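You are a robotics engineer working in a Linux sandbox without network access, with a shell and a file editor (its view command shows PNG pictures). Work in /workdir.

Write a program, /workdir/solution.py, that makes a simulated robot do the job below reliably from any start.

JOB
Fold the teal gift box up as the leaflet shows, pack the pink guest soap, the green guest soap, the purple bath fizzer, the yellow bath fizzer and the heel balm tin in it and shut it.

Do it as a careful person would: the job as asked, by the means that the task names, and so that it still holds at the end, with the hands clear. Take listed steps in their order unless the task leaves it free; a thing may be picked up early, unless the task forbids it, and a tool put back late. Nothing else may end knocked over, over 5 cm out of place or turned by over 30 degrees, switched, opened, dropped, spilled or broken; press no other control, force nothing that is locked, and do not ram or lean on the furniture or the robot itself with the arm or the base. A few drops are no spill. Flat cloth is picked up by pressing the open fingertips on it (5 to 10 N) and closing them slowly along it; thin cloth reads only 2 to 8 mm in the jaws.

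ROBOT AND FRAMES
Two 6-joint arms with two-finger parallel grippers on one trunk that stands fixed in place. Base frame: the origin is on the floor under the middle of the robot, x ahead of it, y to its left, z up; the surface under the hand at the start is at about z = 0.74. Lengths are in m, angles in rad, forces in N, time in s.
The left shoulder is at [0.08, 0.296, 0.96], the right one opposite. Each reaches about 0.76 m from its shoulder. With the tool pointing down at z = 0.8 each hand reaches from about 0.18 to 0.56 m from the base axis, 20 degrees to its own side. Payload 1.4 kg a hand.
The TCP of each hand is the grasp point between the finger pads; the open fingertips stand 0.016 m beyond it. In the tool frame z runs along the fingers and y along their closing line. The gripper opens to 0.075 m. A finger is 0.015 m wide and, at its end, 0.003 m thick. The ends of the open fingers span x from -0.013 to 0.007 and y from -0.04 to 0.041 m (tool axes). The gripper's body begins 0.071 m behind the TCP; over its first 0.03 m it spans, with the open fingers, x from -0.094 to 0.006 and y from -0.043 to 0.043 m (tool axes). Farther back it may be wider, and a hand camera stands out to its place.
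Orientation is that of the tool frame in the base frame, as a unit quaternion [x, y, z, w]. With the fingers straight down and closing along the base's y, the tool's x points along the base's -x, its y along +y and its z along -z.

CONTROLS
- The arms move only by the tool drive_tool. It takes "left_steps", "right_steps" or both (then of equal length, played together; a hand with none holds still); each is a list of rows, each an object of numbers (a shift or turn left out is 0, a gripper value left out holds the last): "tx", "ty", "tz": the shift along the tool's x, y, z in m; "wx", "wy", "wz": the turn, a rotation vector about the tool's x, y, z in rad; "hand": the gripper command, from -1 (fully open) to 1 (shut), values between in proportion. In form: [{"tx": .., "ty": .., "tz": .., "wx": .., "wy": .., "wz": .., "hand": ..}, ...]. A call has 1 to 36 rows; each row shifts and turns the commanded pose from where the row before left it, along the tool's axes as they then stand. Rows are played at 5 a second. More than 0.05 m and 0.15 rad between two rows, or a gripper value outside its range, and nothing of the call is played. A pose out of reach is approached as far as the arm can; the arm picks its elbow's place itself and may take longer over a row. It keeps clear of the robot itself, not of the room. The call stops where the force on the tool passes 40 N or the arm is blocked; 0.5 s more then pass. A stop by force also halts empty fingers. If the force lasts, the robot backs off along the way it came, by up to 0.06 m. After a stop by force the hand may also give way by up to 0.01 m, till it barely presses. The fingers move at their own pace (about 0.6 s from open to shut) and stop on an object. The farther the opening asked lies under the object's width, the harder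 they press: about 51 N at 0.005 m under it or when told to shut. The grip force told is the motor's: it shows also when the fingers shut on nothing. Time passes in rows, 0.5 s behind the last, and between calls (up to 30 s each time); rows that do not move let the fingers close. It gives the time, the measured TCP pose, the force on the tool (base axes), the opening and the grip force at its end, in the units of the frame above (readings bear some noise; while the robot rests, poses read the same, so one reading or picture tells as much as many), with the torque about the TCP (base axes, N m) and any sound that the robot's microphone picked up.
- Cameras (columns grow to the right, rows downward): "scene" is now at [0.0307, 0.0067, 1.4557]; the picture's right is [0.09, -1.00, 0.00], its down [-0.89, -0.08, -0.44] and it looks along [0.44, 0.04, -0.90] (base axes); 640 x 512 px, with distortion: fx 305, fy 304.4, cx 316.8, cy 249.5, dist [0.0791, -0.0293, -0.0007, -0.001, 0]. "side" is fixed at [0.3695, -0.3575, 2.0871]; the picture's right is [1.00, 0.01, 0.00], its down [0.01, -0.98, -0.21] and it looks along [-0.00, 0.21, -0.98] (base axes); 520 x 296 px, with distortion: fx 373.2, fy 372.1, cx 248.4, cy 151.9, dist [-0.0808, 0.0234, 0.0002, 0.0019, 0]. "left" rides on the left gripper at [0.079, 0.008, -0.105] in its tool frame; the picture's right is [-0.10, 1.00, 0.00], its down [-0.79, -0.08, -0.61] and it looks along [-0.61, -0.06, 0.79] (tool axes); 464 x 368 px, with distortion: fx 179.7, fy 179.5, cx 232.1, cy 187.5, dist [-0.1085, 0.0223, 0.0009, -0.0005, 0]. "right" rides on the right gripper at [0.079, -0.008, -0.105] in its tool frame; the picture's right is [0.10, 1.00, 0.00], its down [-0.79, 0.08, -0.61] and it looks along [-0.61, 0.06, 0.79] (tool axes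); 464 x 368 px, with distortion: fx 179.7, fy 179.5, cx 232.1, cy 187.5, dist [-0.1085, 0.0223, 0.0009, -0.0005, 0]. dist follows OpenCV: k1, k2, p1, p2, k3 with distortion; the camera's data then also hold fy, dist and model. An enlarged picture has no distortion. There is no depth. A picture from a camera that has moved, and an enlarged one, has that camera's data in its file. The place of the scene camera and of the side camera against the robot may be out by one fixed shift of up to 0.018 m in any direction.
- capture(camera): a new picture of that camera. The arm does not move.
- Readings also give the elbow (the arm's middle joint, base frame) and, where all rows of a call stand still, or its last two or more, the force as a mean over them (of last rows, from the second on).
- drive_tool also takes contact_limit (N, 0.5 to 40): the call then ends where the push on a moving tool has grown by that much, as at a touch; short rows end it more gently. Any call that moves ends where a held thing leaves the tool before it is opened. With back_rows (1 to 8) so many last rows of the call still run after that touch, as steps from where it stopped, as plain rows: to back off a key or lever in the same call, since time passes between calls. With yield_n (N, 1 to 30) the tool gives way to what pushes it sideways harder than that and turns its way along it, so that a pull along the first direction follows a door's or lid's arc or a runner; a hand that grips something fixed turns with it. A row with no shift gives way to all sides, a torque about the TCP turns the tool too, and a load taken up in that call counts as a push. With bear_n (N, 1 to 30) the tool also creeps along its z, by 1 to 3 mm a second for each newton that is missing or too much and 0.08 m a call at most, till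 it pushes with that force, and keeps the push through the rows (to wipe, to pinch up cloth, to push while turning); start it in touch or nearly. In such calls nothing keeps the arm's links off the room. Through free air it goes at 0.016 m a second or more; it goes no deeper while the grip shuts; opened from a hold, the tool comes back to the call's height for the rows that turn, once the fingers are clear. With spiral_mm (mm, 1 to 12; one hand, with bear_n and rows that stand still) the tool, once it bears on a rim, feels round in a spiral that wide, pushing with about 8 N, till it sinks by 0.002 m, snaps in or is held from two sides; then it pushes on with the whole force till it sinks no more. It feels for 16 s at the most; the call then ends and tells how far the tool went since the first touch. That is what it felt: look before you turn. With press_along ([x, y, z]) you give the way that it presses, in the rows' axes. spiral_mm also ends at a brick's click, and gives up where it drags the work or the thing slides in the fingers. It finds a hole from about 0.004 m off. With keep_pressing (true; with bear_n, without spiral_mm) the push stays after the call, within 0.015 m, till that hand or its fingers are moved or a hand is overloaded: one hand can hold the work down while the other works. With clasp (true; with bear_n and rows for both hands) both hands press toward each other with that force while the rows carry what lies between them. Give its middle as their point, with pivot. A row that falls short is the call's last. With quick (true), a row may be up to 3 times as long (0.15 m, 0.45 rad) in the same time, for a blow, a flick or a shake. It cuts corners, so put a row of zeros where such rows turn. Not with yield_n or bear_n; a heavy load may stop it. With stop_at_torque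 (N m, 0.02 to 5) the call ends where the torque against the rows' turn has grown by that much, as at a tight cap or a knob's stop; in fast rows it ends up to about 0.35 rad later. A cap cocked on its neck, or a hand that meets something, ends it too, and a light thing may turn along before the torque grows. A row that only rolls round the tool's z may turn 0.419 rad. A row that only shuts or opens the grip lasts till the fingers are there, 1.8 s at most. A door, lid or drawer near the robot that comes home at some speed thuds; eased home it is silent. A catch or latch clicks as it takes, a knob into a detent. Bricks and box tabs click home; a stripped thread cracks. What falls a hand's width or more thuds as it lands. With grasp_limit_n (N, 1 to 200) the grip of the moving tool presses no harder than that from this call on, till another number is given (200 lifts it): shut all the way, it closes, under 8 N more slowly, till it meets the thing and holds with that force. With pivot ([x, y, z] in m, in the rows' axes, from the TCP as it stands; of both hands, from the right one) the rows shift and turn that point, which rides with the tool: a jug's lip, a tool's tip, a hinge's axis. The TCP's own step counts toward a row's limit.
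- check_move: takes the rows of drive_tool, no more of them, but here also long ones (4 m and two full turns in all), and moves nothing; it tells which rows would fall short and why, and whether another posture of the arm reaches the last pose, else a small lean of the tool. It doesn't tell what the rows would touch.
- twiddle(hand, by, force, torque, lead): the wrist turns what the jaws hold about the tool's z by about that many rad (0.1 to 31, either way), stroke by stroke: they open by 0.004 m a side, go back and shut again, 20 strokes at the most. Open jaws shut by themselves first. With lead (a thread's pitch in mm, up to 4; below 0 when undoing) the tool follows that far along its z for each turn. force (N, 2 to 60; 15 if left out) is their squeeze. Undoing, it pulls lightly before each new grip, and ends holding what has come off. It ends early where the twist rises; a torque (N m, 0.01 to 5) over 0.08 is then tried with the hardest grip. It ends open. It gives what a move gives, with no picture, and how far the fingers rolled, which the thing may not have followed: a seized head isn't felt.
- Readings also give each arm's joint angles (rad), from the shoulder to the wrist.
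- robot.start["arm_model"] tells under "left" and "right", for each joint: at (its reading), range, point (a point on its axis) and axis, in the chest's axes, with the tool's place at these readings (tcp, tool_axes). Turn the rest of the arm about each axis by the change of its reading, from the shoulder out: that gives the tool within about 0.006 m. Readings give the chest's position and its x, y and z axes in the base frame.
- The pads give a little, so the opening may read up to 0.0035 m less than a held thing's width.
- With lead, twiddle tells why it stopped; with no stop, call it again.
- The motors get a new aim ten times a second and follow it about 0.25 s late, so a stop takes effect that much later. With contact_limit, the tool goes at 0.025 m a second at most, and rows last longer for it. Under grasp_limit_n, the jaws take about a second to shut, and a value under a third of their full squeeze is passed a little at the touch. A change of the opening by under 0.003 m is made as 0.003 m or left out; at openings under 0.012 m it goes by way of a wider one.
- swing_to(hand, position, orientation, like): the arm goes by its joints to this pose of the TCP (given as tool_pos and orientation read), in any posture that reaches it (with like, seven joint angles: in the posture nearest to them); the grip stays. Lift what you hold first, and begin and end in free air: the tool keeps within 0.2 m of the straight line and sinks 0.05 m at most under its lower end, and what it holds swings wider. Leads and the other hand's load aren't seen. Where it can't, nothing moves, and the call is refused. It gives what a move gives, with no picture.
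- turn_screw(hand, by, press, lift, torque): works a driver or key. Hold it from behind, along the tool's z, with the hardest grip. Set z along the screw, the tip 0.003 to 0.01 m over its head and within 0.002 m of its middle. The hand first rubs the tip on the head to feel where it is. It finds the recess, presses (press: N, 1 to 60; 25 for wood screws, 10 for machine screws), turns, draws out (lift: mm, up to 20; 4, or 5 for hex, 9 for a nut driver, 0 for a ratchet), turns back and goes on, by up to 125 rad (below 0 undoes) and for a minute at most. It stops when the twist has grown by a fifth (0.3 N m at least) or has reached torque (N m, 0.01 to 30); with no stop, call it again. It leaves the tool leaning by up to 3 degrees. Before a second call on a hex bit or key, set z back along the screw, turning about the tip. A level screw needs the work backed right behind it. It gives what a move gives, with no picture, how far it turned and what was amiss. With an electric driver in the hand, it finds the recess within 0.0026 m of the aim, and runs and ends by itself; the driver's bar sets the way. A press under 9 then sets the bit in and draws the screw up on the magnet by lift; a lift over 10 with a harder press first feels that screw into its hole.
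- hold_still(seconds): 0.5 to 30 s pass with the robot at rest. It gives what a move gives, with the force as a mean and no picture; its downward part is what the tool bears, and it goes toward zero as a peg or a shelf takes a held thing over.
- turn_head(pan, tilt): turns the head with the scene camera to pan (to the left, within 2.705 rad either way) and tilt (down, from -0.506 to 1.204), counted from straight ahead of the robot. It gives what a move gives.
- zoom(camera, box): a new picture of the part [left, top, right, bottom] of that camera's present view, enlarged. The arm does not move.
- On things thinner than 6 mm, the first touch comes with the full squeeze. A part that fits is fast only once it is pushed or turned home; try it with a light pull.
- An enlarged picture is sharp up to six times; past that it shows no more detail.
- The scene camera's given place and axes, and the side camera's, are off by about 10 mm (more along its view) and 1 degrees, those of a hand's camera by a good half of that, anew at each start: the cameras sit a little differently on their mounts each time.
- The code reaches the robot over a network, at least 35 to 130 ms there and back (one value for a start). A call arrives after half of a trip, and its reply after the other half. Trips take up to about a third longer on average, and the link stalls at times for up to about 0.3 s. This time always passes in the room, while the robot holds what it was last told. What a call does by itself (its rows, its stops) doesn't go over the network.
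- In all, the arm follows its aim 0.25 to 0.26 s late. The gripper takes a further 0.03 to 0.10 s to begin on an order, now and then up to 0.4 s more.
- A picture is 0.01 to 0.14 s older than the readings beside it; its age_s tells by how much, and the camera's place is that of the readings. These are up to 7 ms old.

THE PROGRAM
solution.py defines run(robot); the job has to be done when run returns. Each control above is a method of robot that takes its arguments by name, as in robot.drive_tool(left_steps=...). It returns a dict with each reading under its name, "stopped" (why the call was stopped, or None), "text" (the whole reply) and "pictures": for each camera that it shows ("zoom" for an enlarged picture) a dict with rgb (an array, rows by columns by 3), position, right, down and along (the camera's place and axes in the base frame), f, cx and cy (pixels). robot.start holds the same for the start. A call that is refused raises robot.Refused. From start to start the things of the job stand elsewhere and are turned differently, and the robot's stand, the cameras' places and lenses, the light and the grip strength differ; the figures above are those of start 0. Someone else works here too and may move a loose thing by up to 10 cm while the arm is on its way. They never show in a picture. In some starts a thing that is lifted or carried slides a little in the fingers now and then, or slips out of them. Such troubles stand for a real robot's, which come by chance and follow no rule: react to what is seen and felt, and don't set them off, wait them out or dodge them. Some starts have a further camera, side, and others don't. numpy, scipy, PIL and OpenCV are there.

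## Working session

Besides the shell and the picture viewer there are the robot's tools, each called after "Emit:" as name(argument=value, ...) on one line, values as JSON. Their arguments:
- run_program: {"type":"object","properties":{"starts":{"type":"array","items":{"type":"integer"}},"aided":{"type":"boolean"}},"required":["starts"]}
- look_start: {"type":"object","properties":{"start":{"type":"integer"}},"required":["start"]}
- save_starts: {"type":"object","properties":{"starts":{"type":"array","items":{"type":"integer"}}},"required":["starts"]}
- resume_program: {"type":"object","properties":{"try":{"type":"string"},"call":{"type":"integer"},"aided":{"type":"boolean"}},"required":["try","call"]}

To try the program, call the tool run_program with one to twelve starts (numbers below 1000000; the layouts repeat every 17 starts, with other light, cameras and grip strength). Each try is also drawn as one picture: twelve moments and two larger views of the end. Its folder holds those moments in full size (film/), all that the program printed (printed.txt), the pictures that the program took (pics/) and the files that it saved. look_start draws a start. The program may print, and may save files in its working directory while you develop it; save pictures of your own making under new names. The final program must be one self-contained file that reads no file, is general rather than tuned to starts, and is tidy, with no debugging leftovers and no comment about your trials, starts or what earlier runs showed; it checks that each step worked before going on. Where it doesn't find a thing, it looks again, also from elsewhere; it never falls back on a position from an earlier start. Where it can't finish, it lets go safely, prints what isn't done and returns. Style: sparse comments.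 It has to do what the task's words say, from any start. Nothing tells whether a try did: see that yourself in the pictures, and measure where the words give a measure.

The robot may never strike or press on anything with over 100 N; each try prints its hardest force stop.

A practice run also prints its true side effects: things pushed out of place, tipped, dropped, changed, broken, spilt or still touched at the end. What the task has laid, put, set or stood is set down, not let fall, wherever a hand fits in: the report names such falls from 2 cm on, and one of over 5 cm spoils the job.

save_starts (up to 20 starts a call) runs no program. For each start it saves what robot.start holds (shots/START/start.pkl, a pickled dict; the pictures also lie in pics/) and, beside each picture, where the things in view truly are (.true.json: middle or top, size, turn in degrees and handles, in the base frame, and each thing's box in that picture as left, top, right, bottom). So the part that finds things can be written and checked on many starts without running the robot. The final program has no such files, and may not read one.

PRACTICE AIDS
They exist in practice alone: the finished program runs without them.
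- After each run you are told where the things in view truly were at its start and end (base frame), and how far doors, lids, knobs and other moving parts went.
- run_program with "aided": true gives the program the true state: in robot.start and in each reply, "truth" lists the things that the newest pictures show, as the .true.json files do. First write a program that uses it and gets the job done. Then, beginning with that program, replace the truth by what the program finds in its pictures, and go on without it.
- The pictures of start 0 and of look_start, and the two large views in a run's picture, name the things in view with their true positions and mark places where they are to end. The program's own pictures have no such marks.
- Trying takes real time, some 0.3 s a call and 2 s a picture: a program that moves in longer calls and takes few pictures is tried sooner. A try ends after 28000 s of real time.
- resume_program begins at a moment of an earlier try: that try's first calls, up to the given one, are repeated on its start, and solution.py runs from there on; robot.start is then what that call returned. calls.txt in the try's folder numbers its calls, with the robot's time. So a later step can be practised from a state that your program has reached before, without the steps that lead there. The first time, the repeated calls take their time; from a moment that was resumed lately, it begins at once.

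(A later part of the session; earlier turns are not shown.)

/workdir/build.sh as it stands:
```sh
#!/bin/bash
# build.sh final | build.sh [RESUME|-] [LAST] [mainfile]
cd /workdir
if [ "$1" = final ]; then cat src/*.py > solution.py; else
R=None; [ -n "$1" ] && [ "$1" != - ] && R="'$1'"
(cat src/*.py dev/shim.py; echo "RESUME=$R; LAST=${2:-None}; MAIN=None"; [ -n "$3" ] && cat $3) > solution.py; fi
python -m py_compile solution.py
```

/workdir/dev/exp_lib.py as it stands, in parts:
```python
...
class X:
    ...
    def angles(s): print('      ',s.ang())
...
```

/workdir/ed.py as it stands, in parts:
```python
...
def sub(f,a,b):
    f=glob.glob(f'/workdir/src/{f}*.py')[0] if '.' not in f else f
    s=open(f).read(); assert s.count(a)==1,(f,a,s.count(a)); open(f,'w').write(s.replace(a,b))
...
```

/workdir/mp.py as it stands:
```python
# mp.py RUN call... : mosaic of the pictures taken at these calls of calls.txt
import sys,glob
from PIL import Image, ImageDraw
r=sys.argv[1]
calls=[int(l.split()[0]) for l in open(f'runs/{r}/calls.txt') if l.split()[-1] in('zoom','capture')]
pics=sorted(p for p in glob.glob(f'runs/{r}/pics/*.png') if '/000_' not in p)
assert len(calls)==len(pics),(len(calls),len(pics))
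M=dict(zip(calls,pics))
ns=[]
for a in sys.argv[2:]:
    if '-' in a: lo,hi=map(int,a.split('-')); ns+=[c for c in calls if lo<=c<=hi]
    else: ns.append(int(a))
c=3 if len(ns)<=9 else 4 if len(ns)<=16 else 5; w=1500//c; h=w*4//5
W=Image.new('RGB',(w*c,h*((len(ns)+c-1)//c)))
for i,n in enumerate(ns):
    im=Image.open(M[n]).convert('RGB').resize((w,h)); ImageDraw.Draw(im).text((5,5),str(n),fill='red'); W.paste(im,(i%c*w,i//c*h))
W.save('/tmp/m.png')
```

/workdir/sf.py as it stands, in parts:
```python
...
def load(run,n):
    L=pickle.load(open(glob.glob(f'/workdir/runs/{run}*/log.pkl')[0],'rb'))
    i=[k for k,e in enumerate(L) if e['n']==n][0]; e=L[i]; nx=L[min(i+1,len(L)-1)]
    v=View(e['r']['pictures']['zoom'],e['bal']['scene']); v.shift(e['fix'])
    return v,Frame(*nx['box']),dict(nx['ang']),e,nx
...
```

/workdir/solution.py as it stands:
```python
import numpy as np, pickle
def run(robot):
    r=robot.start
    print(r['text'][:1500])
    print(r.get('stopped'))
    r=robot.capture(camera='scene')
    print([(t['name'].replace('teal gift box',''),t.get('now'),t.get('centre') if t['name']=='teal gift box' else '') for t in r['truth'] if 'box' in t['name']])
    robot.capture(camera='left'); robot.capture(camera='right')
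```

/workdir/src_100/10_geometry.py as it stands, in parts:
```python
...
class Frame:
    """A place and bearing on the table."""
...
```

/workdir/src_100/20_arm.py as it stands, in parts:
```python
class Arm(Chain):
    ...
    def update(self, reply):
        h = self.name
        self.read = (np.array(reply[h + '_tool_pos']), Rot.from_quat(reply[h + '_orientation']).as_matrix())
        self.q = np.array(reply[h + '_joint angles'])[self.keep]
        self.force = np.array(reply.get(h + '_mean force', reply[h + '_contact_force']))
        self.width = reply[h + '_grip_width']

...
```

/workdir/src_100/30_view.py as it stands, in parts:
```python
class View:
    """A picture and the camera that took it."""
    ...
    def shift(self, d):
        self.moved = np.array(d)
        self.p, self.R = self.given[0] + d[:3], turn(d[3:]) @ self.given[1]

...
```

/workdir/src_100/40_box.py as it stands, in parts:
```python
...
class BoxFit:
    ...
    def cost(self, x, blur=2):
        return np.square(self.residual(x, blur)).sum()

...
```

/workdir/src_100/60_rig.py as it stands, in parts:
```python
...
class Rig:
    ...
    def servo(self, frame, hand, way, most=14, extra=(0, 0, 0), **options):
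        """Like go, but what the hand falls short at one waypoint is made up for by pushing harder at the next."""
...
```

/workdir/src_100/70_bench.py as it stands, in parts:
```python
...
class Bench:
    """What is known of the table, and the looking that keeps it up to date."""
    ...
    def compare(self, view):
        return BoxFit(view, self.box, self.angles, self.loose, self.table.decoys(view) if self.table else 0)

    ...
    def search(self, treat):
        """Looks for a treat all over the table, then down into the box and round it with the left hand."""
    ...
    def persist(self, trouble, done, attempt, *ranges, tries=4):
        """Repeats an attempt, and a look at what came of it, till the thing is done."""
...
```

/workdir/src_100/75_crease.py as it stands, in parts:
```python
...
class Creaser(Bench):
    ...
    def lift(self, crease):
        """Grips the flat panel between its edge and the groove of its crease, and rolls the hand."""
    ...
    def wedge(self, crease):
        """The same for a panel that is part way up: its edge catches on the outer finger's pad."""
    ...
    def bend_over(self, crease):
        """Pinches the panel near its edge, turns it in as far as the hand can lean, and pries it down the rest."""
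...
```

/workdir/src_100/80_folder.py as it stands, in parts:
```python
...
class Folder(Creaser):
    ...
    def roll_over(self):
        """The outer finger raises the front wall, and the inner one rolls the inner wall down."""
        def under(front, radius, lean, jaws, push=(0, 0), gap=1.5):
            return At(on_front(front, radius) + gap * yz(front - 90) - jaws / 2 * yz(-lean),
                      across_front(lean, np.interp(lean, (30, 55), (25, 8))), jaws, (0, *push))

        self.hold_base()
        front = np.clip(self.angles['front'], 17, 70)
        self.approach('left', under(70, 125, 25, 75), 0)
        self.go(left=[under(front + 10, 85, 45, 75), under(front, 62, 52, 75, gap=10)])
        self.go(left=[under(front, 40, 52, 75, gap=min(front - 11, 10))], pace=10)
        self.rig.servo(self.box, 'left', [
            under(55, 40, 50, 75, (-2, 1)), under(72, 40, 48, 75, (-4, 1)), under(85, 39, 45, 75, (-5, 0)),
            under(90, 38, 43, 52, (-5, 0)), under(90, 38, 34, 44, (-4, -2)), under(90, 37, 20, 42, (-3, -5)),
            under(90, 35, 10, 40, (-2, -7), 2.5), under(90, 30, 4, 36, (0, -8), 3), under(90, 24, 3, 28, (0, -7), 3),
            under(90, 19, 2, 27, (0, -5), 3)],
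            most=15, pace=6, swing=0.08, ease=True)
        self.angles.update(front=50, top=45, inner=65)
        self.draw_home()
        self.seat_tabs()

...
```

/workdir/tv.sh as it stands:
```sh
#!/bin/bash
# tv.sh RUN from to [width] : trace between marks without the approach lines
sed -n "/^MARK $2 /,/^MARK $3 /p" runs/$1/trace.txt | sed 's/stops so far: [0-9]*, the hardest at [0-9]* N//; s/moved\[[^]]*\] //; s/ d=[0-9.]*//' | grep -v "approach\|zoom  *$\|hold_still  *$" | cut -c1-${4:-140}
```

```bash
cd /workdir && cat src/75_crease.py; sed -n 255,363p runs/100_start213/calls.txt | awk '{printf "%s %.1f%s; ",$1,$2-p,substr($4,1,1); p=$2}'; python mp.py 100_start213 268-363
```

```text
class Crease(NamedTuple):
    """A panel that the right hand bends up from the table: a point of its crease, the bearing and length of the
    panel from there, the bearing of the hand's camera, how far it may be bent, and how far the hand can roll and
    lean back."""
    name: str
    hinge: tuple
    bearing: float
    length: float
    camera: float
    furthest: float = 163
    roll: float = 55
    back: float = -10

    def along(self, angle):
        return np.array([cos(self.bearing) * cos(angle), sin(self.bearing) * cos(angle), sin(angle)])

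    def hand(self, roll):
        return tool(self.bearing, roll, self.camera)

    def astride(self, roll, span, jaws, inside, press=0, share=0, pull=0):
        """One finger pressing on the card so far inside the crease, the other a span away with a share of the load."""
        R, across = self.hand(roll), span * self.along(roll)
        foot = np.r_[self.hinge, 4 + 2.5 * sin(max(roll, 0))] - inside * self.along(0)
        return At(foot + across / 2, R, jaws, -press * EZ - pull * self.along(0), (share - 1) * R[:, 1] @ across / 2)

    def pinch(self, angle, radius, jaws, press=0):
        """The fingers on both faces of the panel."""
        return At(np.r_[self.hinge, 1.5] + radius * self.along(angle), self.hand(angle - 90), jaws, -press * EZ)


FAR_SIDE = Crease('far side', (91.5, -20), 0, 51.4, 270)
NEAR_SIDE = Crease('near side', (-91.5, -40), 180, 51.4, 270, 155, 48, -12)
FAR_WING = Crease('far wing', (87.3, -225), 0, 42.9, 90)
NEAR_WING = Crease('near wing', (-87.3, -225), 180, 42.9, 90, 163, 44, -12)
FLAP = Crease('flap', (-35, -285.5), -90, 45.5, 180, 103)
INNER = Crease('inner', (0, 139.4), 90, 49, 180, 50, 46)


class Creaser(Bench):
    """Bends panels up with one hand. The card springs back by a third or more, so each bend goes well beyond."""

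    def fold_up(self, crease, least, wanted=0):
        def stroke():
            angle = self.angles[crease.name]
            if angle < 9:
                self.lift(crease)
            elif angle < 47 + crease.back:
                self.wedge(crease)
            else:
                self.bend_over(crease)

        name, span = crease.name, (crease.name, -3, 108)
        self.persist(f'the {name} does not stay up', lambda: self.angles[name] >= least, stroke, span, tries=8)
        self.persist(None, lambda: self.angles[name] >= wanted, stroke, span, tries=1)

    def most_roll(self, most, waypoint):
        arm = self.rig.arms['right']
        return next((roll for roll in np.arange(most, 20, -2) if arm.reaches(self.box, waypoint(roll))), min(most, 20))

    def lift(self, crease):
        """Grips the flat panel between its edge and the groove of its crease, and rolls the hand."""
        at, wide, held = crease.astride, crease.length + 6, crease.length - 3
        most = self.most_roll(crease.roll, lambda roll: at(roll, held, 0, -3, 20, pull=4))
        self.approach('right', at(-4, wide, wide, 1).backed(12))
        self.go(right=[at(-4, wide, wide, 1)] + [at(-4, wide, wide, 1, 20, 0.7)] * 2, pace=3)
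        self.go(right=[at(-4, held + 2, 0, -1, 20, 0.7)] * 4 + [at(-3, held + 1, 0, -2, 20, 0.3, 4)], grip=18)
        self.go(right=[at(roll, held, 0, -3, 20, pull=4) for roll in np.r_[0:18:7j, 23:most:6j, [most] * 6]])
        self.go(right=[at(0.56 * most, held, None, -3, 20), at(0.46 * most, held, wide, -3, 10),
                       at(0.4 * most, held, wide, -3).backed(5), at(0, wide, wide, 0).backed(15),
                       at(0, wide, wide, 0).backed(70)])

    def wedge(self, crease):
        """The same for a panel that is part way up: its edge catches on the outer finger's pad."""
        at, wide = crease.astride, crease.length * cos(self.angles[crease.name]) + 14
        self.approach('right', at(0, wide, wide + 4, 6).backed(12))
        self.go(right=[at(0, wide, wide, 6, press) for press in (0, 1.5, 3, 4)], pace=3)
        self.go(right=[at(0, wide - 14, 0, -1, 4)] * 8, grip=10)
        held = min(self.rig.opening('right'), wide)
        caught = np.degrees(np.arccos(min(held / crease.length, 1)))
        held = held if held > 10 else wide - 16
        most = self.most_roll(min(crease.roll, crease.furthest - caught), lambda roll: at(roll, held, 0, 0, 18))
        self.angles[crease.name] = max(self.angles[crease.name], 0.6 * (caught + most - 20))
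        self.go(right=[at(0, held, 0, -2, 11)] + [at(roll, held, 0, 0, 18) for roll in np.r_[5:most:9j, [most] * 8]])
        self.go(right=[at(0.62 * most, held, None, 0, 18), at(0.52 * most, held, wide, 0, 9),
                       at(0.42 * most, held, wide, 0).backed(5), at(0, held, wide, 0).backed(15),
                       at(0, held, wide, 0).backed(70)])

    def bend_over(self, crease):
        """Pinches the panel near its edge, turns it in as far as the hand can lean, and pries it down the rest."""
        angle, radius = self.angles[crease.name], crease.length - 15
        slant = 15 * abs(cos(angle - crease.back))

        def pry(to, press, roll):
            sunk = 7.5 * sin(to - 90 - roll) * crease.along(180 + roll)
            return crease.pinch(to, radius, 0, press)._replace(turn=crease.hand(roll)).shifted(sunk)

        most = self.most_roll(min(crease.furthest - 90, 45), lambda roll: pry(120 + roll, 21, roll))
        leaning, furthest = 90 + most, min(crease.furthest, 123 + most)
        around = At(crease.pinch(angle, radius, 0).point + slant / 2 * crease.along(crease.back),
                    crease.hand(crease.back), slant + 19)
        self.approach('right', around.backed(20)._replace(turn=crease.hand(-5)), 40)
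        self.go(right=[around] * 2, pace=10)
        self.go(right=[around._replace(jaws=0)] + [crease.pinch(90 + crease.back, radius, 0)] * 5, pace=6, grip=22)
        if self.rig.opening('right') < 1:
            self.angles[crease.name] = 0
            raise Snag('the panel is not in the jaws')
        self.go(right=[crease.pinch(to, radius, 0, np.interp(to, (90, 125), (1, 9)))
                       for to in np.r_[90:leaning:7j, leaning]])
        way_back = []
        if furthest > leaning:
            way = [pry(to, press, most) for to, press in np.linspace((leaning + 4, 12), (furthest, 21), 4)]
            self.go(right=way + way[-1:] * 2)
            way_back = [pry((leaning + furthest) / 2, 8, most), pry(leaning, 3, most)]
        self.rig.wait(4)
        free = min(98, leaning - 23)
        self.go(right=way_back + [crease.pinch(to, radius, 0) for to in np.linspace(min(leaning, 127), free, 5)]
                + [crease.pinch(free, radius, 30)] * 3 + [crease.pinch(free, radius + 50, 30)])

    def flatten(self, crease):
        """Folds a standing panel right over with the outer finger while the inner one holds the card down."""
        def at(roll, span, press=0, share=0):
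            return crease.astride(roll, span, span, crease.length + 4, press, share)

        self.approach('right', crease.astride(0, 75, 75, 25).backed(12))
        self.go(right=[at(8, 75).backed(8)])
        self.rig.settle('right')
        self.go(right=[at(8, 75), at(8, 75, 22)], pace=5)
        for roll, span, share in ((28, 60, 0.1), (35, 45, 0.3), (33, 32, 0.6),
                                  (25, 22, 0.8), (12, 17, 0.8), (4, 17, 0.8)):
            self.go(right=[at(roll, span, 22, share)], pace=3, swing=0.08, ease=True)
        self.rig.wait(4)
        self.go(right=[at(20, 30, 15, 0.6), at(25, 50, 11, 0.3), at(15, 72)], pace=5, ease=True)
        self.go(right=[at(15, 72).backed(80)])

    def carry(self, place):
        """Slides the box to a place by a side wall that is up."""
        def slide():
            walls = [wall for wall in (FAR_SIDE, NEAR_SIDE) if self.angles[wall.name] > 45]
            wall = walls[-int(self.box.at[0] - self.origin[0] > 410)]
            held, free = wall.pinch(85, 25, 0), wall.pinch(85, 25, 30 + max(80 - self.angles[wall.name], 0))
            self.approach('right', free.backed(35), 30)
            self.go(right=[free] + [held] * 6, grip=25)
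            self.box = place
            self.go(right=[held] * 2 + [free] * 3 + [free.backed(65)], pace=12, swing=0.06)

        self.persist('the box does not come along', lambda: self.box.apart(place) < 22, slide)
255 489.7d; 256 1.9d; 257 1.3d; 258 1.0d; 259 1.4d; 260 1.1d; 261 2.8d; 262 1.0d; 263 6.4d; 264 1.7d; 265 1.6d; 266 1.0d; 267 1.6d; 268 1.6d; 269 1.1d; 270 0.8d; 271 1.2d; 272 1.4d; 273 1.3d; 274 1.4d; 275 1.6d; 276 4.1d; 277 1.8d; 278 1.2d; 279 4.2d; 280 0.2z; 281 1.2z; 282 2.3d; 283 0.1z; 284 1.3d; 285 1.6d; 286 1.6d; 287 3.0d; 288 1.9d; 289 4.5d; 290 3.8d; 291 0.1z; 292 1.7d; 293 0.2z; 294 1.2d; 295 1.6d; 296 1.7d; 297 2.0d; 298 2.2d; 299 5.1d; 300 3.4d; 301 0.2z; 302 1.6d; 303 0.1z; 304 1.3d; 305 1.6d; 306 1.6d; 307 2.0d; 308 2.3d; 309 5.1d; 310 3.4d; 311 0.1z; 312 1.6d; 313 0.1z; 314 1.3d; 315 1.6d; 316 1.7d; 317 2.0d; 318 2.2d; 319 5.1d; 320 3.4d; 321 0.2z; 322 1.6d; 323 0.2z; 324 1.2d; 325 1.6d; 326 1.6d; 327 2.0d; 328 2.7d; 329 5.1d; 330 3.4d; 331 0.1z; 332 1.7d; 333 0.1z; 334 1.3d; 335 1.6d; 336 1.6d; 337 2.0d; 338 2.4d; 339 5.1d; 340 3.4d; 341 0.1z; 342 1.7d; 343 0.1z; 344 1.3d; 345 1.6d; 346 1.6d; 347 2.2d; 348 2.7d; 349 5.0d; 350 3.1d; 351 0.1z; 352 1.6d; 353 0.1z; 354 1.3d; 355 1.6d; 356 1.6d; 357 2.0d; 358 2.8d; 359 5.2d; 360 3.0d; 361 0.1z; 362 3.1d; 363 2.8d; 
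```

View /tmp/m.png

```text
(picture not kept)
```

```bash
cd /workdir && cat > st.py <<'E'
# st.py RUNPREFIX... : strokes per panel: kind est(true)before > true after
import sys,glob,re,collections
out=collections.defaultdict(list)
for p in sys.argv[1:]:
  for d in sorted(glob.glob(f'runs/{p}*')):
    try: T=open(d+'/trace.txt').read().split('\n')
    except Exception: continue
    A=collections.defaultdict(int); cur=None; est={}; seq=collections.defaultdict(list); last=None
    for l in T:
        w=l.split()
        if l.startswith('#') and len(w)>1:
            k={'lift':'L','wedge':'W','bend_over':'B','flatten':'F'}.get(w[1])
            if k and not cur: cur=(k,dict(A),collections.defaultdict(int))
            for n,v in re.findall(r' (fs|ns|fw|nw|flap|inner)=(-?\d+)',l):
                A[n]=int(v)
                if cur: cur[2][n]=max(cur[2][n],abs(int(v)-cur[1].get(n,0)))
        if l.startswith('   fit') and cur:
            n=max(cur[2],key=cur[2].get) if cur[2] else last; last=n
            m=re.search(rf' {n}(-?\d+)',l); e=int(m[1]) if m else A[n]
            seq[n].append(f"{cur[0]}{A[n]}"+(f"({e})" if abs(e-A[n])>1 and A[n]<45 else '')); cur=None
    for n,s in seq.items(): out[n].append(d.split('start')[1]+':'+''.join(x for x in s if x[0] in 'LW'))
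for n,s in out.items(): print(n,' '.join(s))
E
python st.py 094 099 101; ./tv.sh 101_start213 6 7 130 | head -32
```

```text
ns 18:L18W33W62 23:L8L11W13W18 26:L12W18 30:L18W33W59 31:L18W30W40 32:L17W32W42 33:L18W34W46 37:L18W35 19:L18W35 22:L15W27W35 24:L11W20 25:L18W35 27:L13W25 29:L12W23 35:L18W34 40:L8L10W13W15W17 43:L10W15W21 54:L17W32W62 208:L19W35 213:L10W15W23 216:L12W19W28
fs 18:L23W40(33)W72 23:L23(19)W42(40) 26:L21(18)W42(33)W63 30:L19(14)W38(33)W62 31:L24(19)W43(37)W64 32:L23(18)W43(22)W63 33:L23(19)W41(35)W64 37:L18(16)W39(36)W83L70 19:L23(19)W40(23)W71 22:L20(16)W42(27)W70L71 24:L22(18)W41(29)W71 25:L23(18)W44(35)W63 27:L23(19)W44(40) 29:L21(18)W42(26) 35:L25(22)W45W71 40:L21(19)W41(31)W75 43:L21(19)W42(36)W63 54:L18(13)W41(31)W72 208:L24(20)W44(23)W70 213:L22(19)W44(40) 216:L22(18)W43(35)W63
inner 18:L20(17) 23:L21(12) 26:L20(15) 30:L20(13) 31:L20(18) 32:L20(18) 33:L20 37:L20(23) 19:L20 22:L25(23) 24:L16(11)W16(12)W16(12) 25:L20 27:L16(12) 29:L16(12)W20(18) 35:L20 40:L19(15) 43:L16(7)L31(28) 54:L20 208:L17(14) 213:L16(10)W16(10)W16(10)W16(10)W16(10)W16(10)W16(12) 216:L20
fw 30:L23(19)W43(33)W66 31:L23(19)W42(33)W62 32:L22(14)W41(36)W65 33:L26(21)W44(35)W65 37:L21(18)W42(38) 19:L27(23)W45 22:L21(19)W41(35)W70L102 24:L21(18)W43(39) 25:L26(18)W46 27:L21(18)W43(35)W68 29:L23(19)W44(35)W66 35:L27(22)W44(40) 40:L22W42(33)W70 43:L21W42(40) 54:L22(16)W41(27)W67 208:L24(17)W44(37)W68 213:L21W40(36)W70 216:L26(19)W45L96
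nw 30:L20W32W42 31:L19W30W38 32:L21W34W43 33:L20W33W43 37:L20W32W41 19:L20W32W59 22:L20W33W59 24:L20W32W62 25:L20W32W42 27:L20W30W40 29:L19W30W39 35:L20W34W64 40:L14W25W32W58 43:L19W30W39 54:L19W31W40 208:L16W32W41 213:L19W30W59 216:L19W29W38
flap 30:L27(19)W45 31:L26(19)W44(38) 32:L26(17)W45 33:L25(16)W44(41) 37:L26(16)W43(36)W58 19:L27(17)W47 22:L26(18)W44(40) 24:L27(22)W45 25:L27(19)W44(42) 27:L25(19)W44(42) 29:L26(23)W44 35:L27(21)W47 40:L25(23)W45 43:L24(22)W44(40) 54:L25(15)W44(40) 208:L28(17)W45 213:L27(25)W46 216:L25(19)W44(39)
MARK 6 335 t 634.1
#341 lift  r 114,-225,7 e=3,0,4 F=-4,-0,22 w=48.4/0  
#342 lift  r 110,-225,7 e=-0,-0,4 F=5,-1,23 w=41.8/15 [380,-190,-3 t0]  
#343 lift  r 99,-222,23 e=-2,3,1 F=-0,-1,25 w=38.6/15 fw=58 
#344 lift  r 108,-222,68 e=-3,3,-6 F=-4,2,-1 w=49.3/0 [379,-189,-4 t0] fw=21 
   fit 384,-197,-5 err[ 0.5 -1.3  0.3] mis=0.000 fbe87 nbe88 fw20
#351 wedge  r 109,-226,7 e=1,-1,3 F=4,0,6 w=54.2/0  
#352 wedge  r 108,-225,7 e=-0,0,3 F=-1,-0,6 w=38.9/7 [379,-188,-4 t0]  
#353 wedge  r 97,-223,24 e=-1,2,2 F=-5,-1,24 w=36.8/7 fw=79 
#354 wedge  r 106,-223,69 e=-1,2,-5 F=4,-2,-1 w=54.2/0 [378,-187,-5 t0] fw=40 
   fit 383,-196,-5 err[ 0.6 -2.1  0.6] mis=0.000 fbe87 nbe88 fw36/40
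#360 wedge  r 105,-224,6 e=-1,1,2 F=-2,1,4 w=48.4/0  
#361 wedge  r 93,-223,6 e=-13,2,2 F=-2,0,6 w=2.3/39 [381,-187,-4 t0] fw=86 
#362 wedge  r 93,-222,14 e=-4,3,-5 F=-0,-2,21 w=11.3/10 [383,-188,-5 t0] fw=127 
#363 wedge  r 102,-223,69 e=-2,2,-5 F=3,-0,-2 w=49.3/0 [382,-186,-5 t0] fw=70 
   fit 387,-195,-6 err[ 0.7 -1.8 -0.2] mis=0.000 fbe88 nbe88 fw69
#370 bend_over  r 98,-224,27 e=-0,1,-0 F=-1,-0,1 w=22.3/0  
#371 bend_over  r 92,-223,26 e=-0,2,-3 F=3,-1,-0 w=2.3/24 [385,-184,-6 t0] fw=80 
#372 bend_over  r 72,-224,21 e=4,1,0 F=3,-0,7 w=2.6/24 [383,-184,-6 t0] fw=136 
#373 bend_over  r 67,-222,16 e=9,3,9 F=-1,2,23 w=2.9/25 fw=140 
#375 bend_over  r 75,-223,74 e=-1,2,-5 F=0,0,-2 w=30.4/0 [381,-186,-6 t0] fw=83 
   fit 386,-195,-7 err[ 0.6 -2.1  0.4] mis=0.000 fbe88 nbe89 fw82
#382 flatten  r 77,-223,13 e=0,2,-5 F=3,-1,-2 w=75.1/0  
#383 flatten  r 77,-225,18 e=0,0,0 F=1,0,0 w=75.1/0  
#384 flatten  r 79,-226,14 e=2,-1,4 F=-2,1,26 w=74.8/0  
#385 flatten  r 64,-225,19 e=-3,-0,-0 F=-1,1,26 w=59.4/0 fw=94 
#386 flatten  r 56,-225,18 e=-3,-0,-0 F=-1,1,25 w=44.1/0 [382,-186,-6 t0] fw=118 
#387 flatten  r 52,-225,14 e=-2,-0,-0 F=-2,1,25 w=31.6/0 fw=138 
#388 flatten  r 49,-224,9 e=-1,1,-0 F=-4,-0,25 w=21.5/0 fw=159 
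#389 flatten  r 50,-224,7 e=1,1,1 F=-3,0,24 w=18.0/0 fw=170 
#390 flatten  r 51,-224,8 e=2,1,3 F=-5,1,26 w=18.3/0 fw=172 
#392 flatten  r 71,-226,16 e=-4,-1,2 F=-6,0,4 w=72.2/0 [383,-186,-6 t0] fw=102 
```

```bash
cd /workdir && cat t9.py; cat sf.py | head -30; sed -n '/^class BoxFit/,/^def /p' src/40_box.py; cat src/90_run.py
```

```text
import pickle,sys,time,glob,json
exec(''.join(open(f).read() for f in sorted(glob.glob('src/*.py'))))
np.set_printoptions(precision=0,suppress=True,linewidth=200); ims=[]
for d in sorted(glob.glob('runs/085_start*')):
    L=pickle.load(open(d+'/log.pkl','rb')); e=L[-2]
    class R:
        start=pickle.load(open(f'shots/{d[14:]}/start.pkl','rb'))
        def zoom(s,**k): return e['r']
        def capture(s,**k): return L[-3]['r']
    rig=Rig(R()); rig.park=lambda *a,**k:None; j=Job(rig); rig.scene_shift=e['fix']; j.box=Frame(*e['box']); b=spot_box(rig.overview(),j.angles); rig.balance_on_box('scene',rig.scene)
    t=time.time(); j.survey(); G=j.table.place_for_tray(j.tray,j.tray_reach()+20)
    if j.tray.at[1]<95: j.spots={t:Frame(*(s.at+G.at-j.tray.at)[:2],s.yaw) for t,s in j.spots.items()}
    print(d[9:],b.at-j.box.at,100*e['bal'],100*rig.balance['scene'],j.tray.at,j.tray.yaw,G.at,[(round(np.degrees(np.arctan2(*-g[0].turn[1::-1,0]))),g[1]) for g in (j.grasp(t,j.spots[t]) for t in TREATS)],f'{time.time()-t:.1f}s')
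# sf.py RUN call [angles dict]: show box fit misfit for a logged zoom
import pickle,sys,glob
exec(''.join(open(f).read() for f in sorted(glob.glob('/workdir/src/*.py'))))
def load(run,n):
    L=pickle.load(open(glob.glob(f'/workdir/runs/{run}*/log.pkl')[0],'rb'))
    i=[k for k,e in enumerate(L) if e['n']==n][0]; e=L[i]; nx=L[min(i+1,len(L)-1)]
    v=View(e['r']['pictures']['zoom'],e['bal']['scene']); v.shift(e['fix'])
    return v,Frame(*nx['box']),dict(nx['ang']),e,nx
def show(v,box,ang):
    f=BoxFit(v,box,ang,{}); d=render(v,box,ang)
    im=v.rgb.astype(np.uint8).copy(); w=(d-f.teal)*f.known
    im2=im.copy(); im2[w>0.7]=(255,0,0); im2[w<-0.7]=(0,0,255); im2[f.known<0.5]//=2
    print('misfit',f.misfit())
    return np.hstack([im,im2])
if __name__=='__main__':
    v,box,ang,*_=load(sys.argv[1],int(sys.argv[2]))
    ims=[show(v,box,ang)]
    if len(sys.argv)>3: ims.append(show(v,box,{**ang,**eval(sys.argv[3])}))
    cv2.imwrite('/tmp/sf.png',np.vstack(ims)[...,::-1])
class BoxFit:
    """Fits the box's place and the angles of its loose creases to an enlarged picture.

    Decoys, and pixels that are neither teal nor wood, as those of the arms, count neither for nor against it."""

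    def __init__(self, view, frame, angles, loose, decoys=0):
        self.view, self.first, self.fixed, self.loose = view, frame, angles, list(loose)
        self.teal = np.clip((blueness(view.rgb) + 0.13) / 0.22, 0, 1)
        foreign = opened(~is_teal(view.rgb) & ~is_wood(view.rgb), 5)
        self.known = 1 - np.float32(grown(foreign | decoys, 7))
        self.x = np.array([0.0] * 3 + [angles.get(name, 0) for name in self.loose])
        self.lever = np.array([1, 1, 2.6] + [3 if name in ('back', 'lid') else 0.7 for name in self.loose])
        self.low, self.high = np.array([(-np.inf, np.inf)] * 3 + list(loose.values())).T
        self.doubt = {}

    def state(self, x=None):
        x = self.x if x is None else x
        return self.first.moved(*x[:3]), {**self.fixed, **dict(zip(self.loose, x[3:]))}

    def residual(self, x, blur):
        wrong = (render(self.view, *self.state(x)) - self.teal) * self.known
        small = cv2.resize(wrong, None, fx=1 / blur, fy=1 / blur, interpolation=cv2.INTER_AREA)
        return cv2.GaussianBlur(small, (0, 0), 1).ravel()

    def cost(self, x, blur=2):
        return np.square(self.residual(x, blur)).sum()

    def scan(self, names, step):
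        """Tries creases all through their ranges; of angles that look alike, the expected ones win."""
        axes = [3 + self.loose.index(name) for name in names]
        grids = [np.linspace(self.low[i], self.high[i], int((self.high[i] - self.low[i]) * self.lever[i] / step) + 2)
                 for i in axes]
        angles = np.reshape(np.meshgrid(*grids), (len(axes), -1)).T
        trials = np.tile(self.x, (len(angles) + 1, 1))
        trials[1:, axes] = angles
        self.x = min(trials, key=lambda x: self.cost(x) + 0.1 * abs(x - trials[0]).sum())

    def refine(self, blur, count=None):
        pixel = 1000 * np.linalg.norm(self.first.world([0, 0, 0]) - self.view.p) / self.view.f
        steps = np.diag(0.7 * blur * pixel / self.lever)[:count]
        for _ in range(8):
            J = np.array([self.residual(self.x + d, blur) - self.residual(self.x - d, blur) for d in steps]) / 2
            spread = np.linalg.inv(J @ J.T + 0.02 * np.eye(len(steps)))
            change = np.clip(spread @ (J @ self.residual(self.x, blur)), -4, 4)
            change *= min((0, 0.5, 1, 2, 4), key=lambda k: self.cost(self.x - k * change @ steps, blur))
            self.x = np.clip(self.x - change @ steps, self.low, self.high)
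            if abs(change).max() < 0.4:
                break
        self.doubt = dict(zip(['x', 'y', 'yaw'] + self.loose, np.sqrt(np.diag(spread)) @ steps))

    def misfit(self):
        """The share of the box's picture that the fit gets plainly wrong, leaving out where the treats come to lie."""
        frame, angles = self.state()
        drawn = render(self.view, frame, angles)
        near = grown(drawn, 21)
        cv2.fillConvexPoly(near, np.int32(self.view.project(frame.world(np.c_[oblong((165, 140)), [15] * 4]))[0]), 0)
        wrong = cv2.erode(np.uint8(abs(drawn - self.teal) * self.known * near > 0.7), np.ones((4, 4), np.uint8))
        return wrong.sum() / ((drawn * self.known).sum() + 1)


class Job(Folder, Packer):
    def get_ready(self):
        self.find_box()
        for hand in HANDS:
            self.calibrate(hand)
        self.survey()

    def steps(self):
        return [('find the box and the treats', self.get_ready),
                ('make room for folding', self.make_room),
                ('fold the sides up', self.fold_sides),
                ('fold the ears in', self.fold_ears),
                ('raise the front wall', self.raise_front),
                ('roll the inner wall over and lock its tabs', self.lock_front),
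                ("fold the lid's wings and flap up", self.fold_lid),
                ('raise the back wall', self.raise_back),
                ('pack the treats', self.pack),
                ('shut the lid', self.shut_lid),
                ('put the tray back', self.put_tray_back)]


def run(robot):
    job = Job(Rig(robot))
    steps = job.steps()
    try:
        while steps:
            steps[0][1]()
            steps.pop(0)
        print('The box is folded, packed and shut.')
    except (Snag, Stuck, robot.Refused) as trouble:
        print(f'Stopped: {trouble}. Not done: ' + '; '.join(name for name, _ in steps) + '.')
        job.set_down()
    try:
        job.rig.park(*HANDS)
    except Snag as trouble:
        print(f'The hands are not parked: {trouble}.')
```

```bash
cd /workdir && cat > t10.py <<'E'
import pickle,sys,glob,json
from PIL import Image
exec(''.join(open(f).read() for f in sorted(glob.glob('src/*.py'))))
np.set_printoptions(precision=1,suppress=True,linewidth=200)
r='100_start213'
calls=[int(l.split()[0]) for l in open(f'runs/{r}/calls.txt') if l.split()[-1] in('zoom','capture')]
M=dict(zip(calls,sorted(p for p in glob.glob(f'runs/{r}/pics/*.png') if '/000_' not in p)))
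L=pickle.load(open('runs/101_start213/log.pkl','rb')); e=[x for x in L if x['n']==336][0]
b=Bench(None); b.box=Frame(*e['box']); b.angles=dict(e['ang']); b.loose={'far back ear':(45,110),'near back ear':(45,110),'far wing':(-3,108)}
for n in (283,291,301,311,321,331,341,351,361):
    p=json.load(open(M[n][:-3]+'json')); p['rgb']=np.array(Image.open(M[n]).convert('RGB'))
    v=View(p,e['bal']['scene']); v.shift(e['fix'])
    if n>291: b.angles['far wing']=40
    ok=b.fit(v,['far wing'],3); f=b.compare(v)
    print(n,ok,b.box.at[:2],round(b.box.yaw,1),round(b.angles['far wing'],1),[int(f.cost(np.r_[f.x[:-1],a])) for a in range(0,70,5)])
E
python t10.py
```

```text
283 True [ 388.  -189.5] -0.7 0.5 [61, 73, 103, 149, 171, 196, 209, 215, 228, 227, 215, 216, 213, 240]
291 True [ 387.5 -189.1] -0.7 14.3 [135, 90, 73, 65, 71, 79, 89, 101, 111, 128, 154, 181, 235, 284]
301 True [ 384.  -187.2] -2.8 9.8 [114, 83, 69, 74, 88, 98, 103, 108, 115, 133, 151, 175, 216, 266]
311 True [ 385.  -177.5] -6.8 9.0 [100, 71, 60, 68, 87, 94, 112, 124, 124, 129, 144, 154, 186, 232]
321 True [ 384.8 -167.8] -11.0 9.8 [135, 94, 74, 83, 98, 121, 137, 142, 140, 157, 161, 167, 206, 243]
331 True [ 376.3 -156.7] -15.6 10.6 [118, 77, 61, 68, 92, 112, 127, 128, 120, 129, 130, 145, 167, 215]
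341 True [ 368.4 -144.3] -19.4 11.9 [122, 75, 57, 61, 77, 92, 110, 109, 106, 111, 111, 113, 142, 206]
351 True [ 362.5 -134.7] -23.8 10.6 [121, 72, 60, 67, 70, 94, 99, 97, 86, 105, 100, 101, 129, 201]
361 True [ 356.5 -125. ] -28.0 13.2 [128, 77, 58, 56, 66, 79, 82, 71, 77, 74, 81, 94, 128, 206]
```

```bash
cd /workdir && cat ed.py && python - <<'E'
from ed import *
sub('75','''        def stroke():
            angle = self.angles[crease.name]
            if angle < 9:
                self.lift(crease)
            elif angle < 47 + crease.back:
                self.wedge(crease)
            else:
                self.bend_over(crease)

        name, span = crease.name, (crease.name, -3, 108)
        self.persist(f'the {name} does not stay up', lambda: self.angles[name] >= least, stroke, span, tries=8)
''','''        name, span, wedged_from = crease.name, (crease.name, -3, 108), 0

        def stroke():
            nonlocal wedged_from
            angle = self.angles[name]
            if angle < np.clip(wedged_from + 2, 9, 18):
                wedged_from = 0
                self.lift(crease)
            elif angle < 47 + crease.back:
                wedged_from = angle
                self.wedge(crease)
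            else:
                self.bend_over(crease)

        self.persist(f'the {name} does not stay up', lambda: self.angles[name] >= least, stroke, span, tries=12)
''')
sub('80','''        self.rig.servo(self.box, 'left', [
            under(55, 40, 50, 75, (-2, 1)), under(72, 40, 48, 75, (-4, 1)), under(85, 39, 45, 75, (-5, 0)),
            under(90, 38, 43, 52, (-5, 0)), under(90, 38, 34, 44, (-4, -2)), under(90, 37, 20, 42, (-3, -5)),
            under(90, 35, 10, 40, (-2, -7), 2.5), under(90, 30, 4, 36, (0, -8), 3), under(90, 24, 3, 28, (0, -7), 3),
            under(90, 19, 2, 27, (0, -5), 3)],
            most=15, pace=6, swing=0.08, ease=True)
        self.angles.update(front=50, top=45, inner=65)
''','''        gently = {'pace': 6, 'swing': 0.08, 'ease': True}
        self.rig.servo(self.box, 'left', [under(55, 40, 50, 75, (-2, 1)), under(72, 40, 48, 75, (-4, 1)),
                                          under(85, 39, 45, 75, (-5, 0)), under(90, 38, 43, 52, (-5, 0))], **gently)
        self.angles.update(front=50, top=45, inner=65)
        self.go(left=[under(90, 34, 38, 48, (-3, -3), 2.5)] * 2, **gently)
        for press in (4, 7, 10, 13, 16):
            self.go(left=[under(90, 22, 28, 44, (-2, -press), 2.5)] * 2, **gently)
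            if self.tip('left')[2] < 38:
                break
        self.go(left=[under(90, 21, 15, 38, (-2, -6), 2.5)], **gently)
        self.go(left=[under(90, 19, 2, 27, (-1, -5), 3)] * 2, **gently)
''')
E
grep "^MARK 5" runs/099_start{54,43,24}/trace.txt runs/101*/trace.txt; M=$(for s in 099_start54 099_start43 101_start208; do echo -n "$s/mark_$(grep '^MARK 5' runs/$s/trace.txt | cut -d' ' -f3),"; done); echo $M; ./build.sh ${M%,} 6
```

```text
import glob
def sub(f,a,b):
    f=glob.glob(f'/workdir/src/{f}*.py')[0] if '.' not in f else f
    s=open(f).read(); assert s.count(a)==1,(f,a,s.count(a)); open(f,'w').write(s.replace(a,b))
def between(f,a,z,b):
    f=glob.glob(f'/workdir/src/{f}*.py')[0] if '.' not in f else f
    s=open(f).read(); assert s.count(a)==1,(f,a,s.count(a)); i=s.index(a); j=s.index(z,i+1) if z else len(s); open(f,'w').write(s[:i]+b+s[j:])
runs/099_start54/trace.txt:MARK 5 232 t 461.7
runs/099_start43/trace.txt:MARK 5 252 t 476.5
runs/099_start24/trace.txt:MARK 5 251 t 481.4
runs/101_start208/trace.txt:MARK 5 232 t 448.4
runs/101_start213/trace.txt:MARK 5 299 t 575.2
runs/101_start216/trace.txt:MARK 5 247 t 476.6
099_start54/mark_232,099_start43/mark_252,101_start208/mark_232,
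```

Emit:
resume_program(try="099_start54", call=232, aided=true)

```text
start 54: the program ran to its end; ended at 561 s after 60 calls; force stops 1, the hardest at 40 N; side effects: none; picture: runs/103_start54/film.png
truly, at the start (base frame, m): teal gift box middle [0.299, -0.21, 0.741], turned 177.0 degrees; pink guest soap middle [0.466, 0.097, 0.753], turned 99.0 degrees; teal gift box inside top [0.299, -0.212, 0.743], turned 177.0 degrees; green guest soap middle [0.376, 0.17, 0.753], turned 99.0 degrees; purple bath fizzer middle [0.458, 0.179, 0.753], turned 96.0 degrees; yellow bath fizzer middle [0.385, 0.089, 0.753], turned 96.0 degrees; heel balm tin middle [0.301, 0.12, 0.753], turned 96.0 degrees; teal gift box front wall middle [0.305, -0.103, 0.741], turned to -0.0 degrees (shut 90.0, open 0.0); teal gift box wall top middle [0.307, -0.074, 0.741], turned to -0.0 degrees (shut 90.0, open 0.0); soap tray middle [0.383, 0.129, 0.745], turned 96.0 degrees; teal gift box inner wall middle [0.309, -0.046, 0.741], turned to -0.0 degrees (shut 90.0, open 0.0); teal gift box left front ear middle [0.422, -0.11, 0.741], turned to -0.0 degrees (shut 90.0, open 0.0); teal gift box right front ear middle [0.189, -0.096, 0.741], turned to -0.0 degrees (shut 90.0, open 0.0); teal gift box left side middle [0.416, -0.217, 0.741], turned to 0.0 degrees (shut 90.0, open 0.0); teal gift box right side middle [0.182, -0.203, 0.741], turned to 0.0 degrees (shut 90.0, open 0.0); teal gift box back wall middle [0.293, -0.317, 0.741], turned to -0.0 degrees (shut 90.0, open 0.0)
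truly, at the end (base frame, m): teal gift box middle [0.385, -0.204, 0.742], turned 175.0 degrees; pink guest soap middle [0.466, 0.097, 0.753], turned 99.0 degrees; teal gift box inside top [0.385, -0.205, 0.743], turned 175.0 degrees; green guest soap middle [0.376, 0.17, 0.753], turned 99.0 degrees; purple bath fizzer middle [0.458, 0.179, 0.753], turned 96.0 degrees; yellow bath fizzer middle [0.385, 0.089, 0.753], turned 96.0 degrees; heel balm tin middle [0.301, 0.12, 0.753], turned 96.0 degrees; teal gift box left back ear middle [0.442, -0.288, 0.767], turned to 86.5 degrees (shut 90.0, open 0.0); teal gift box left side middle [0.477, -0.211, 0.767], turned to 89.7 degrees (shut 90.0, open 0.0); teal gift box back wall middle [0.377, -0.311, 0.742], turned to -0.1 degrees (shut 90.0, open 0.0); teal gift box left lid wing middle [0.475, -0.424, 0.742], turned to 0.0 degrees (shut 90.0, open 0.0); teal gift box right back ear middle [0.316, -0.278, 0.767], turned to 86.6 degrees (shut 90.0, open 0.0); teal gift box left front ear middle [0.454, -0.13, 0.767], turned to 89.6 degrees (shut 90.0, open 0.0); teal gift box lid middle [0.369, -0.412, 0.741], turned to 0.0 degrees (shut 90.0, open 0.0); teal gift box wall top middle [0.392, -0.125, 0.792], turned to 94.4 degrees (shut 90.0, open 0.0); gift box leaflet middle [0.647, -0.211, 0.873], turned -83.0 degrees
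truly, parts that move: teal gift box front wall turns from 90 (shut) to 0 (open) degrees: -0 at the start, -0.1 to 91.8 on the way, 89.5 at the end; teal gift box wall top turns from 90 (shut) to 0 (open) degrees: -0 at the start, -0.3 to 94.4 on the way, 94.4 at the end; teal gift box inner wall turns from 90 (shut) to 0 (open) degrees: -0 at the start, -0 to 107.4 on the way, 84.8 at the end; teal gift box left front ear turns from 90 (shut) to 0 (open) degrees: -0 at the start, -9.2 to 147.8 on the way, 89.6 at the end; teal gift box right front ear turns from 90 (shut) to 0 (open) degrees: -0 at the start, -5.2 to 149.8 on the way, 89.6 at the end; teal gift box left side turns from 90 (shut) to 0 (open) degrees: 0 at the start, 0 to 140.6 on the way, 89.7 at the end; teal gift box right side turns from 90 (shut) to 0 (open) degrees: 0 at the start, 0 to 138.2 on the way, 89.7 at the end; teal gift box back wall turns from 90 (shut) to 0 (open) degrees: -0 at the start, -0.3 to 0.2 on the way, -0.1 at the end
6@292
```

```bash
cd /workdir; python ro.py -i 103; grep -v approach runs/103*/trace.txt | cut -c1-130 | head -20
```

```text
103:54 o87,38 F5,-4 87/50/21 e91 i34,91|o84,41 F4,-1 92/48/21 e103 i46,77|o84,35 F3,3 91/52/32 e99 i46,65|o83,39 F1,2 89/55/42 e96 i45,61|o81,34 F4,7 91/56/47 e98 i43,55|o86,11 F-1,2 88/87/54 e89 i47,31|o81,8 F5,3 88/90/58 e90 i45,18|o81,10 F3,3 89/93/67 e90 i54,11|o111,59 F-1,2 90/76/103 e90 i65,118|o107,37 F1,1 90/76/103 e90 i61,96
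#237 roll_over  l -12,122,40 e=-2,1,-0 F=-4,2,2 w=74.9/0  
#238 roll_over  l -11,99,39 e=-1,1,2 F=0,2,0 w=74.9/0  
#239 roll_over  l -10,84,54 e=-0,3,-8 F=-2,3,-2 w=74.9/0 front=40 
#240 roll_over  l -11,77,58 e=-1,7,-9 F=-1,6,-2 w=74.9/0 front=55 
#241 roll_over  l -11,61,65 e=-1,1,-2 F=1,5,-4 w=74.9/0 front=87 ffe=91 nfe=91 
#242 roll_over  l -11,65,59 e=-1,1,2 F=2,4,-1 w=51.8/2 front=92 ffe=103 nfe=102 top=48 
#243 roll_over  l -11,65,50 e=-1,-0,-0 F=1,3,3 w=49.0/0 inner=32 ffe=99 nfe=99 top=52 
#244 roll_over  l -9,64,50 e=1,-0,16 F=-0,1,2 w=43.7/1 [384,-200,-4 t0] front=89 inner=42 ffe=94 nfe=96 top=55 stopped in row 4 (l
#245 roll_over  l -8,62,45 e=2,-2,11 F=-0,4,7 w=43.7/1 r 1,-47,6 e=2,-2,2 F=-1,-0,27 w=0.0/42 front=91 inner=47 ffe=96 nfe=98 ns=8
#246 roll_over  l -14,66,21 e=-4,2,-13 F=1,-1,2 w=43.7/1 front=88 inner=54 ffe=89 nfe=89 ns=89 top=87 
#247 roll_over  l -17,63,13 e=-7,-3,-14 F=-3,5,3 w=37.2/1 inner=58 top=90 
#248 roll_over  l -17,67,11 e=-7,-4,-10 F=-2,3,3 w=26.4/3 inner=67 top=93 
#249 draw_home  l -18,76,11 e=-8,-2,-6 F=0,-1,0 w=8.4/56 front=90 inner=107 top=73 stopped in row 2 (right hand): the force on the
#250 release  l -28,79,67 e=1,3,-7 F=-1,1,-2 w=24.5/0 inner=104 fs=88 top=75 
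#251 release  r -7,-53,66 e=-7,-1,-7 F=1,-0,-2 w=16.1/0 [385,-203,-4 t0]  
#252 look zoom   
   fit 372,-207,-4 moved[ 1.9 -6.6 -0.4] err[ 1.   0.7 -0.1] mis=0.000 d=0.3 fs89 ns88 inner89/104? ffe86/90? nfe90? fbe87? nbe87 
#257 hold_base  r 1,-45,16 e=1,0,2 F=-1,-0,2 w=0.0/44  
#258 hold_base  r 2,-47,8 e=2,-2,4 F=0,-0,26 w=0.0/43  
#264 roll_over  l -10,88,89 e=-0,-1,3 F=0,-1,2 w=74.9/0  
```

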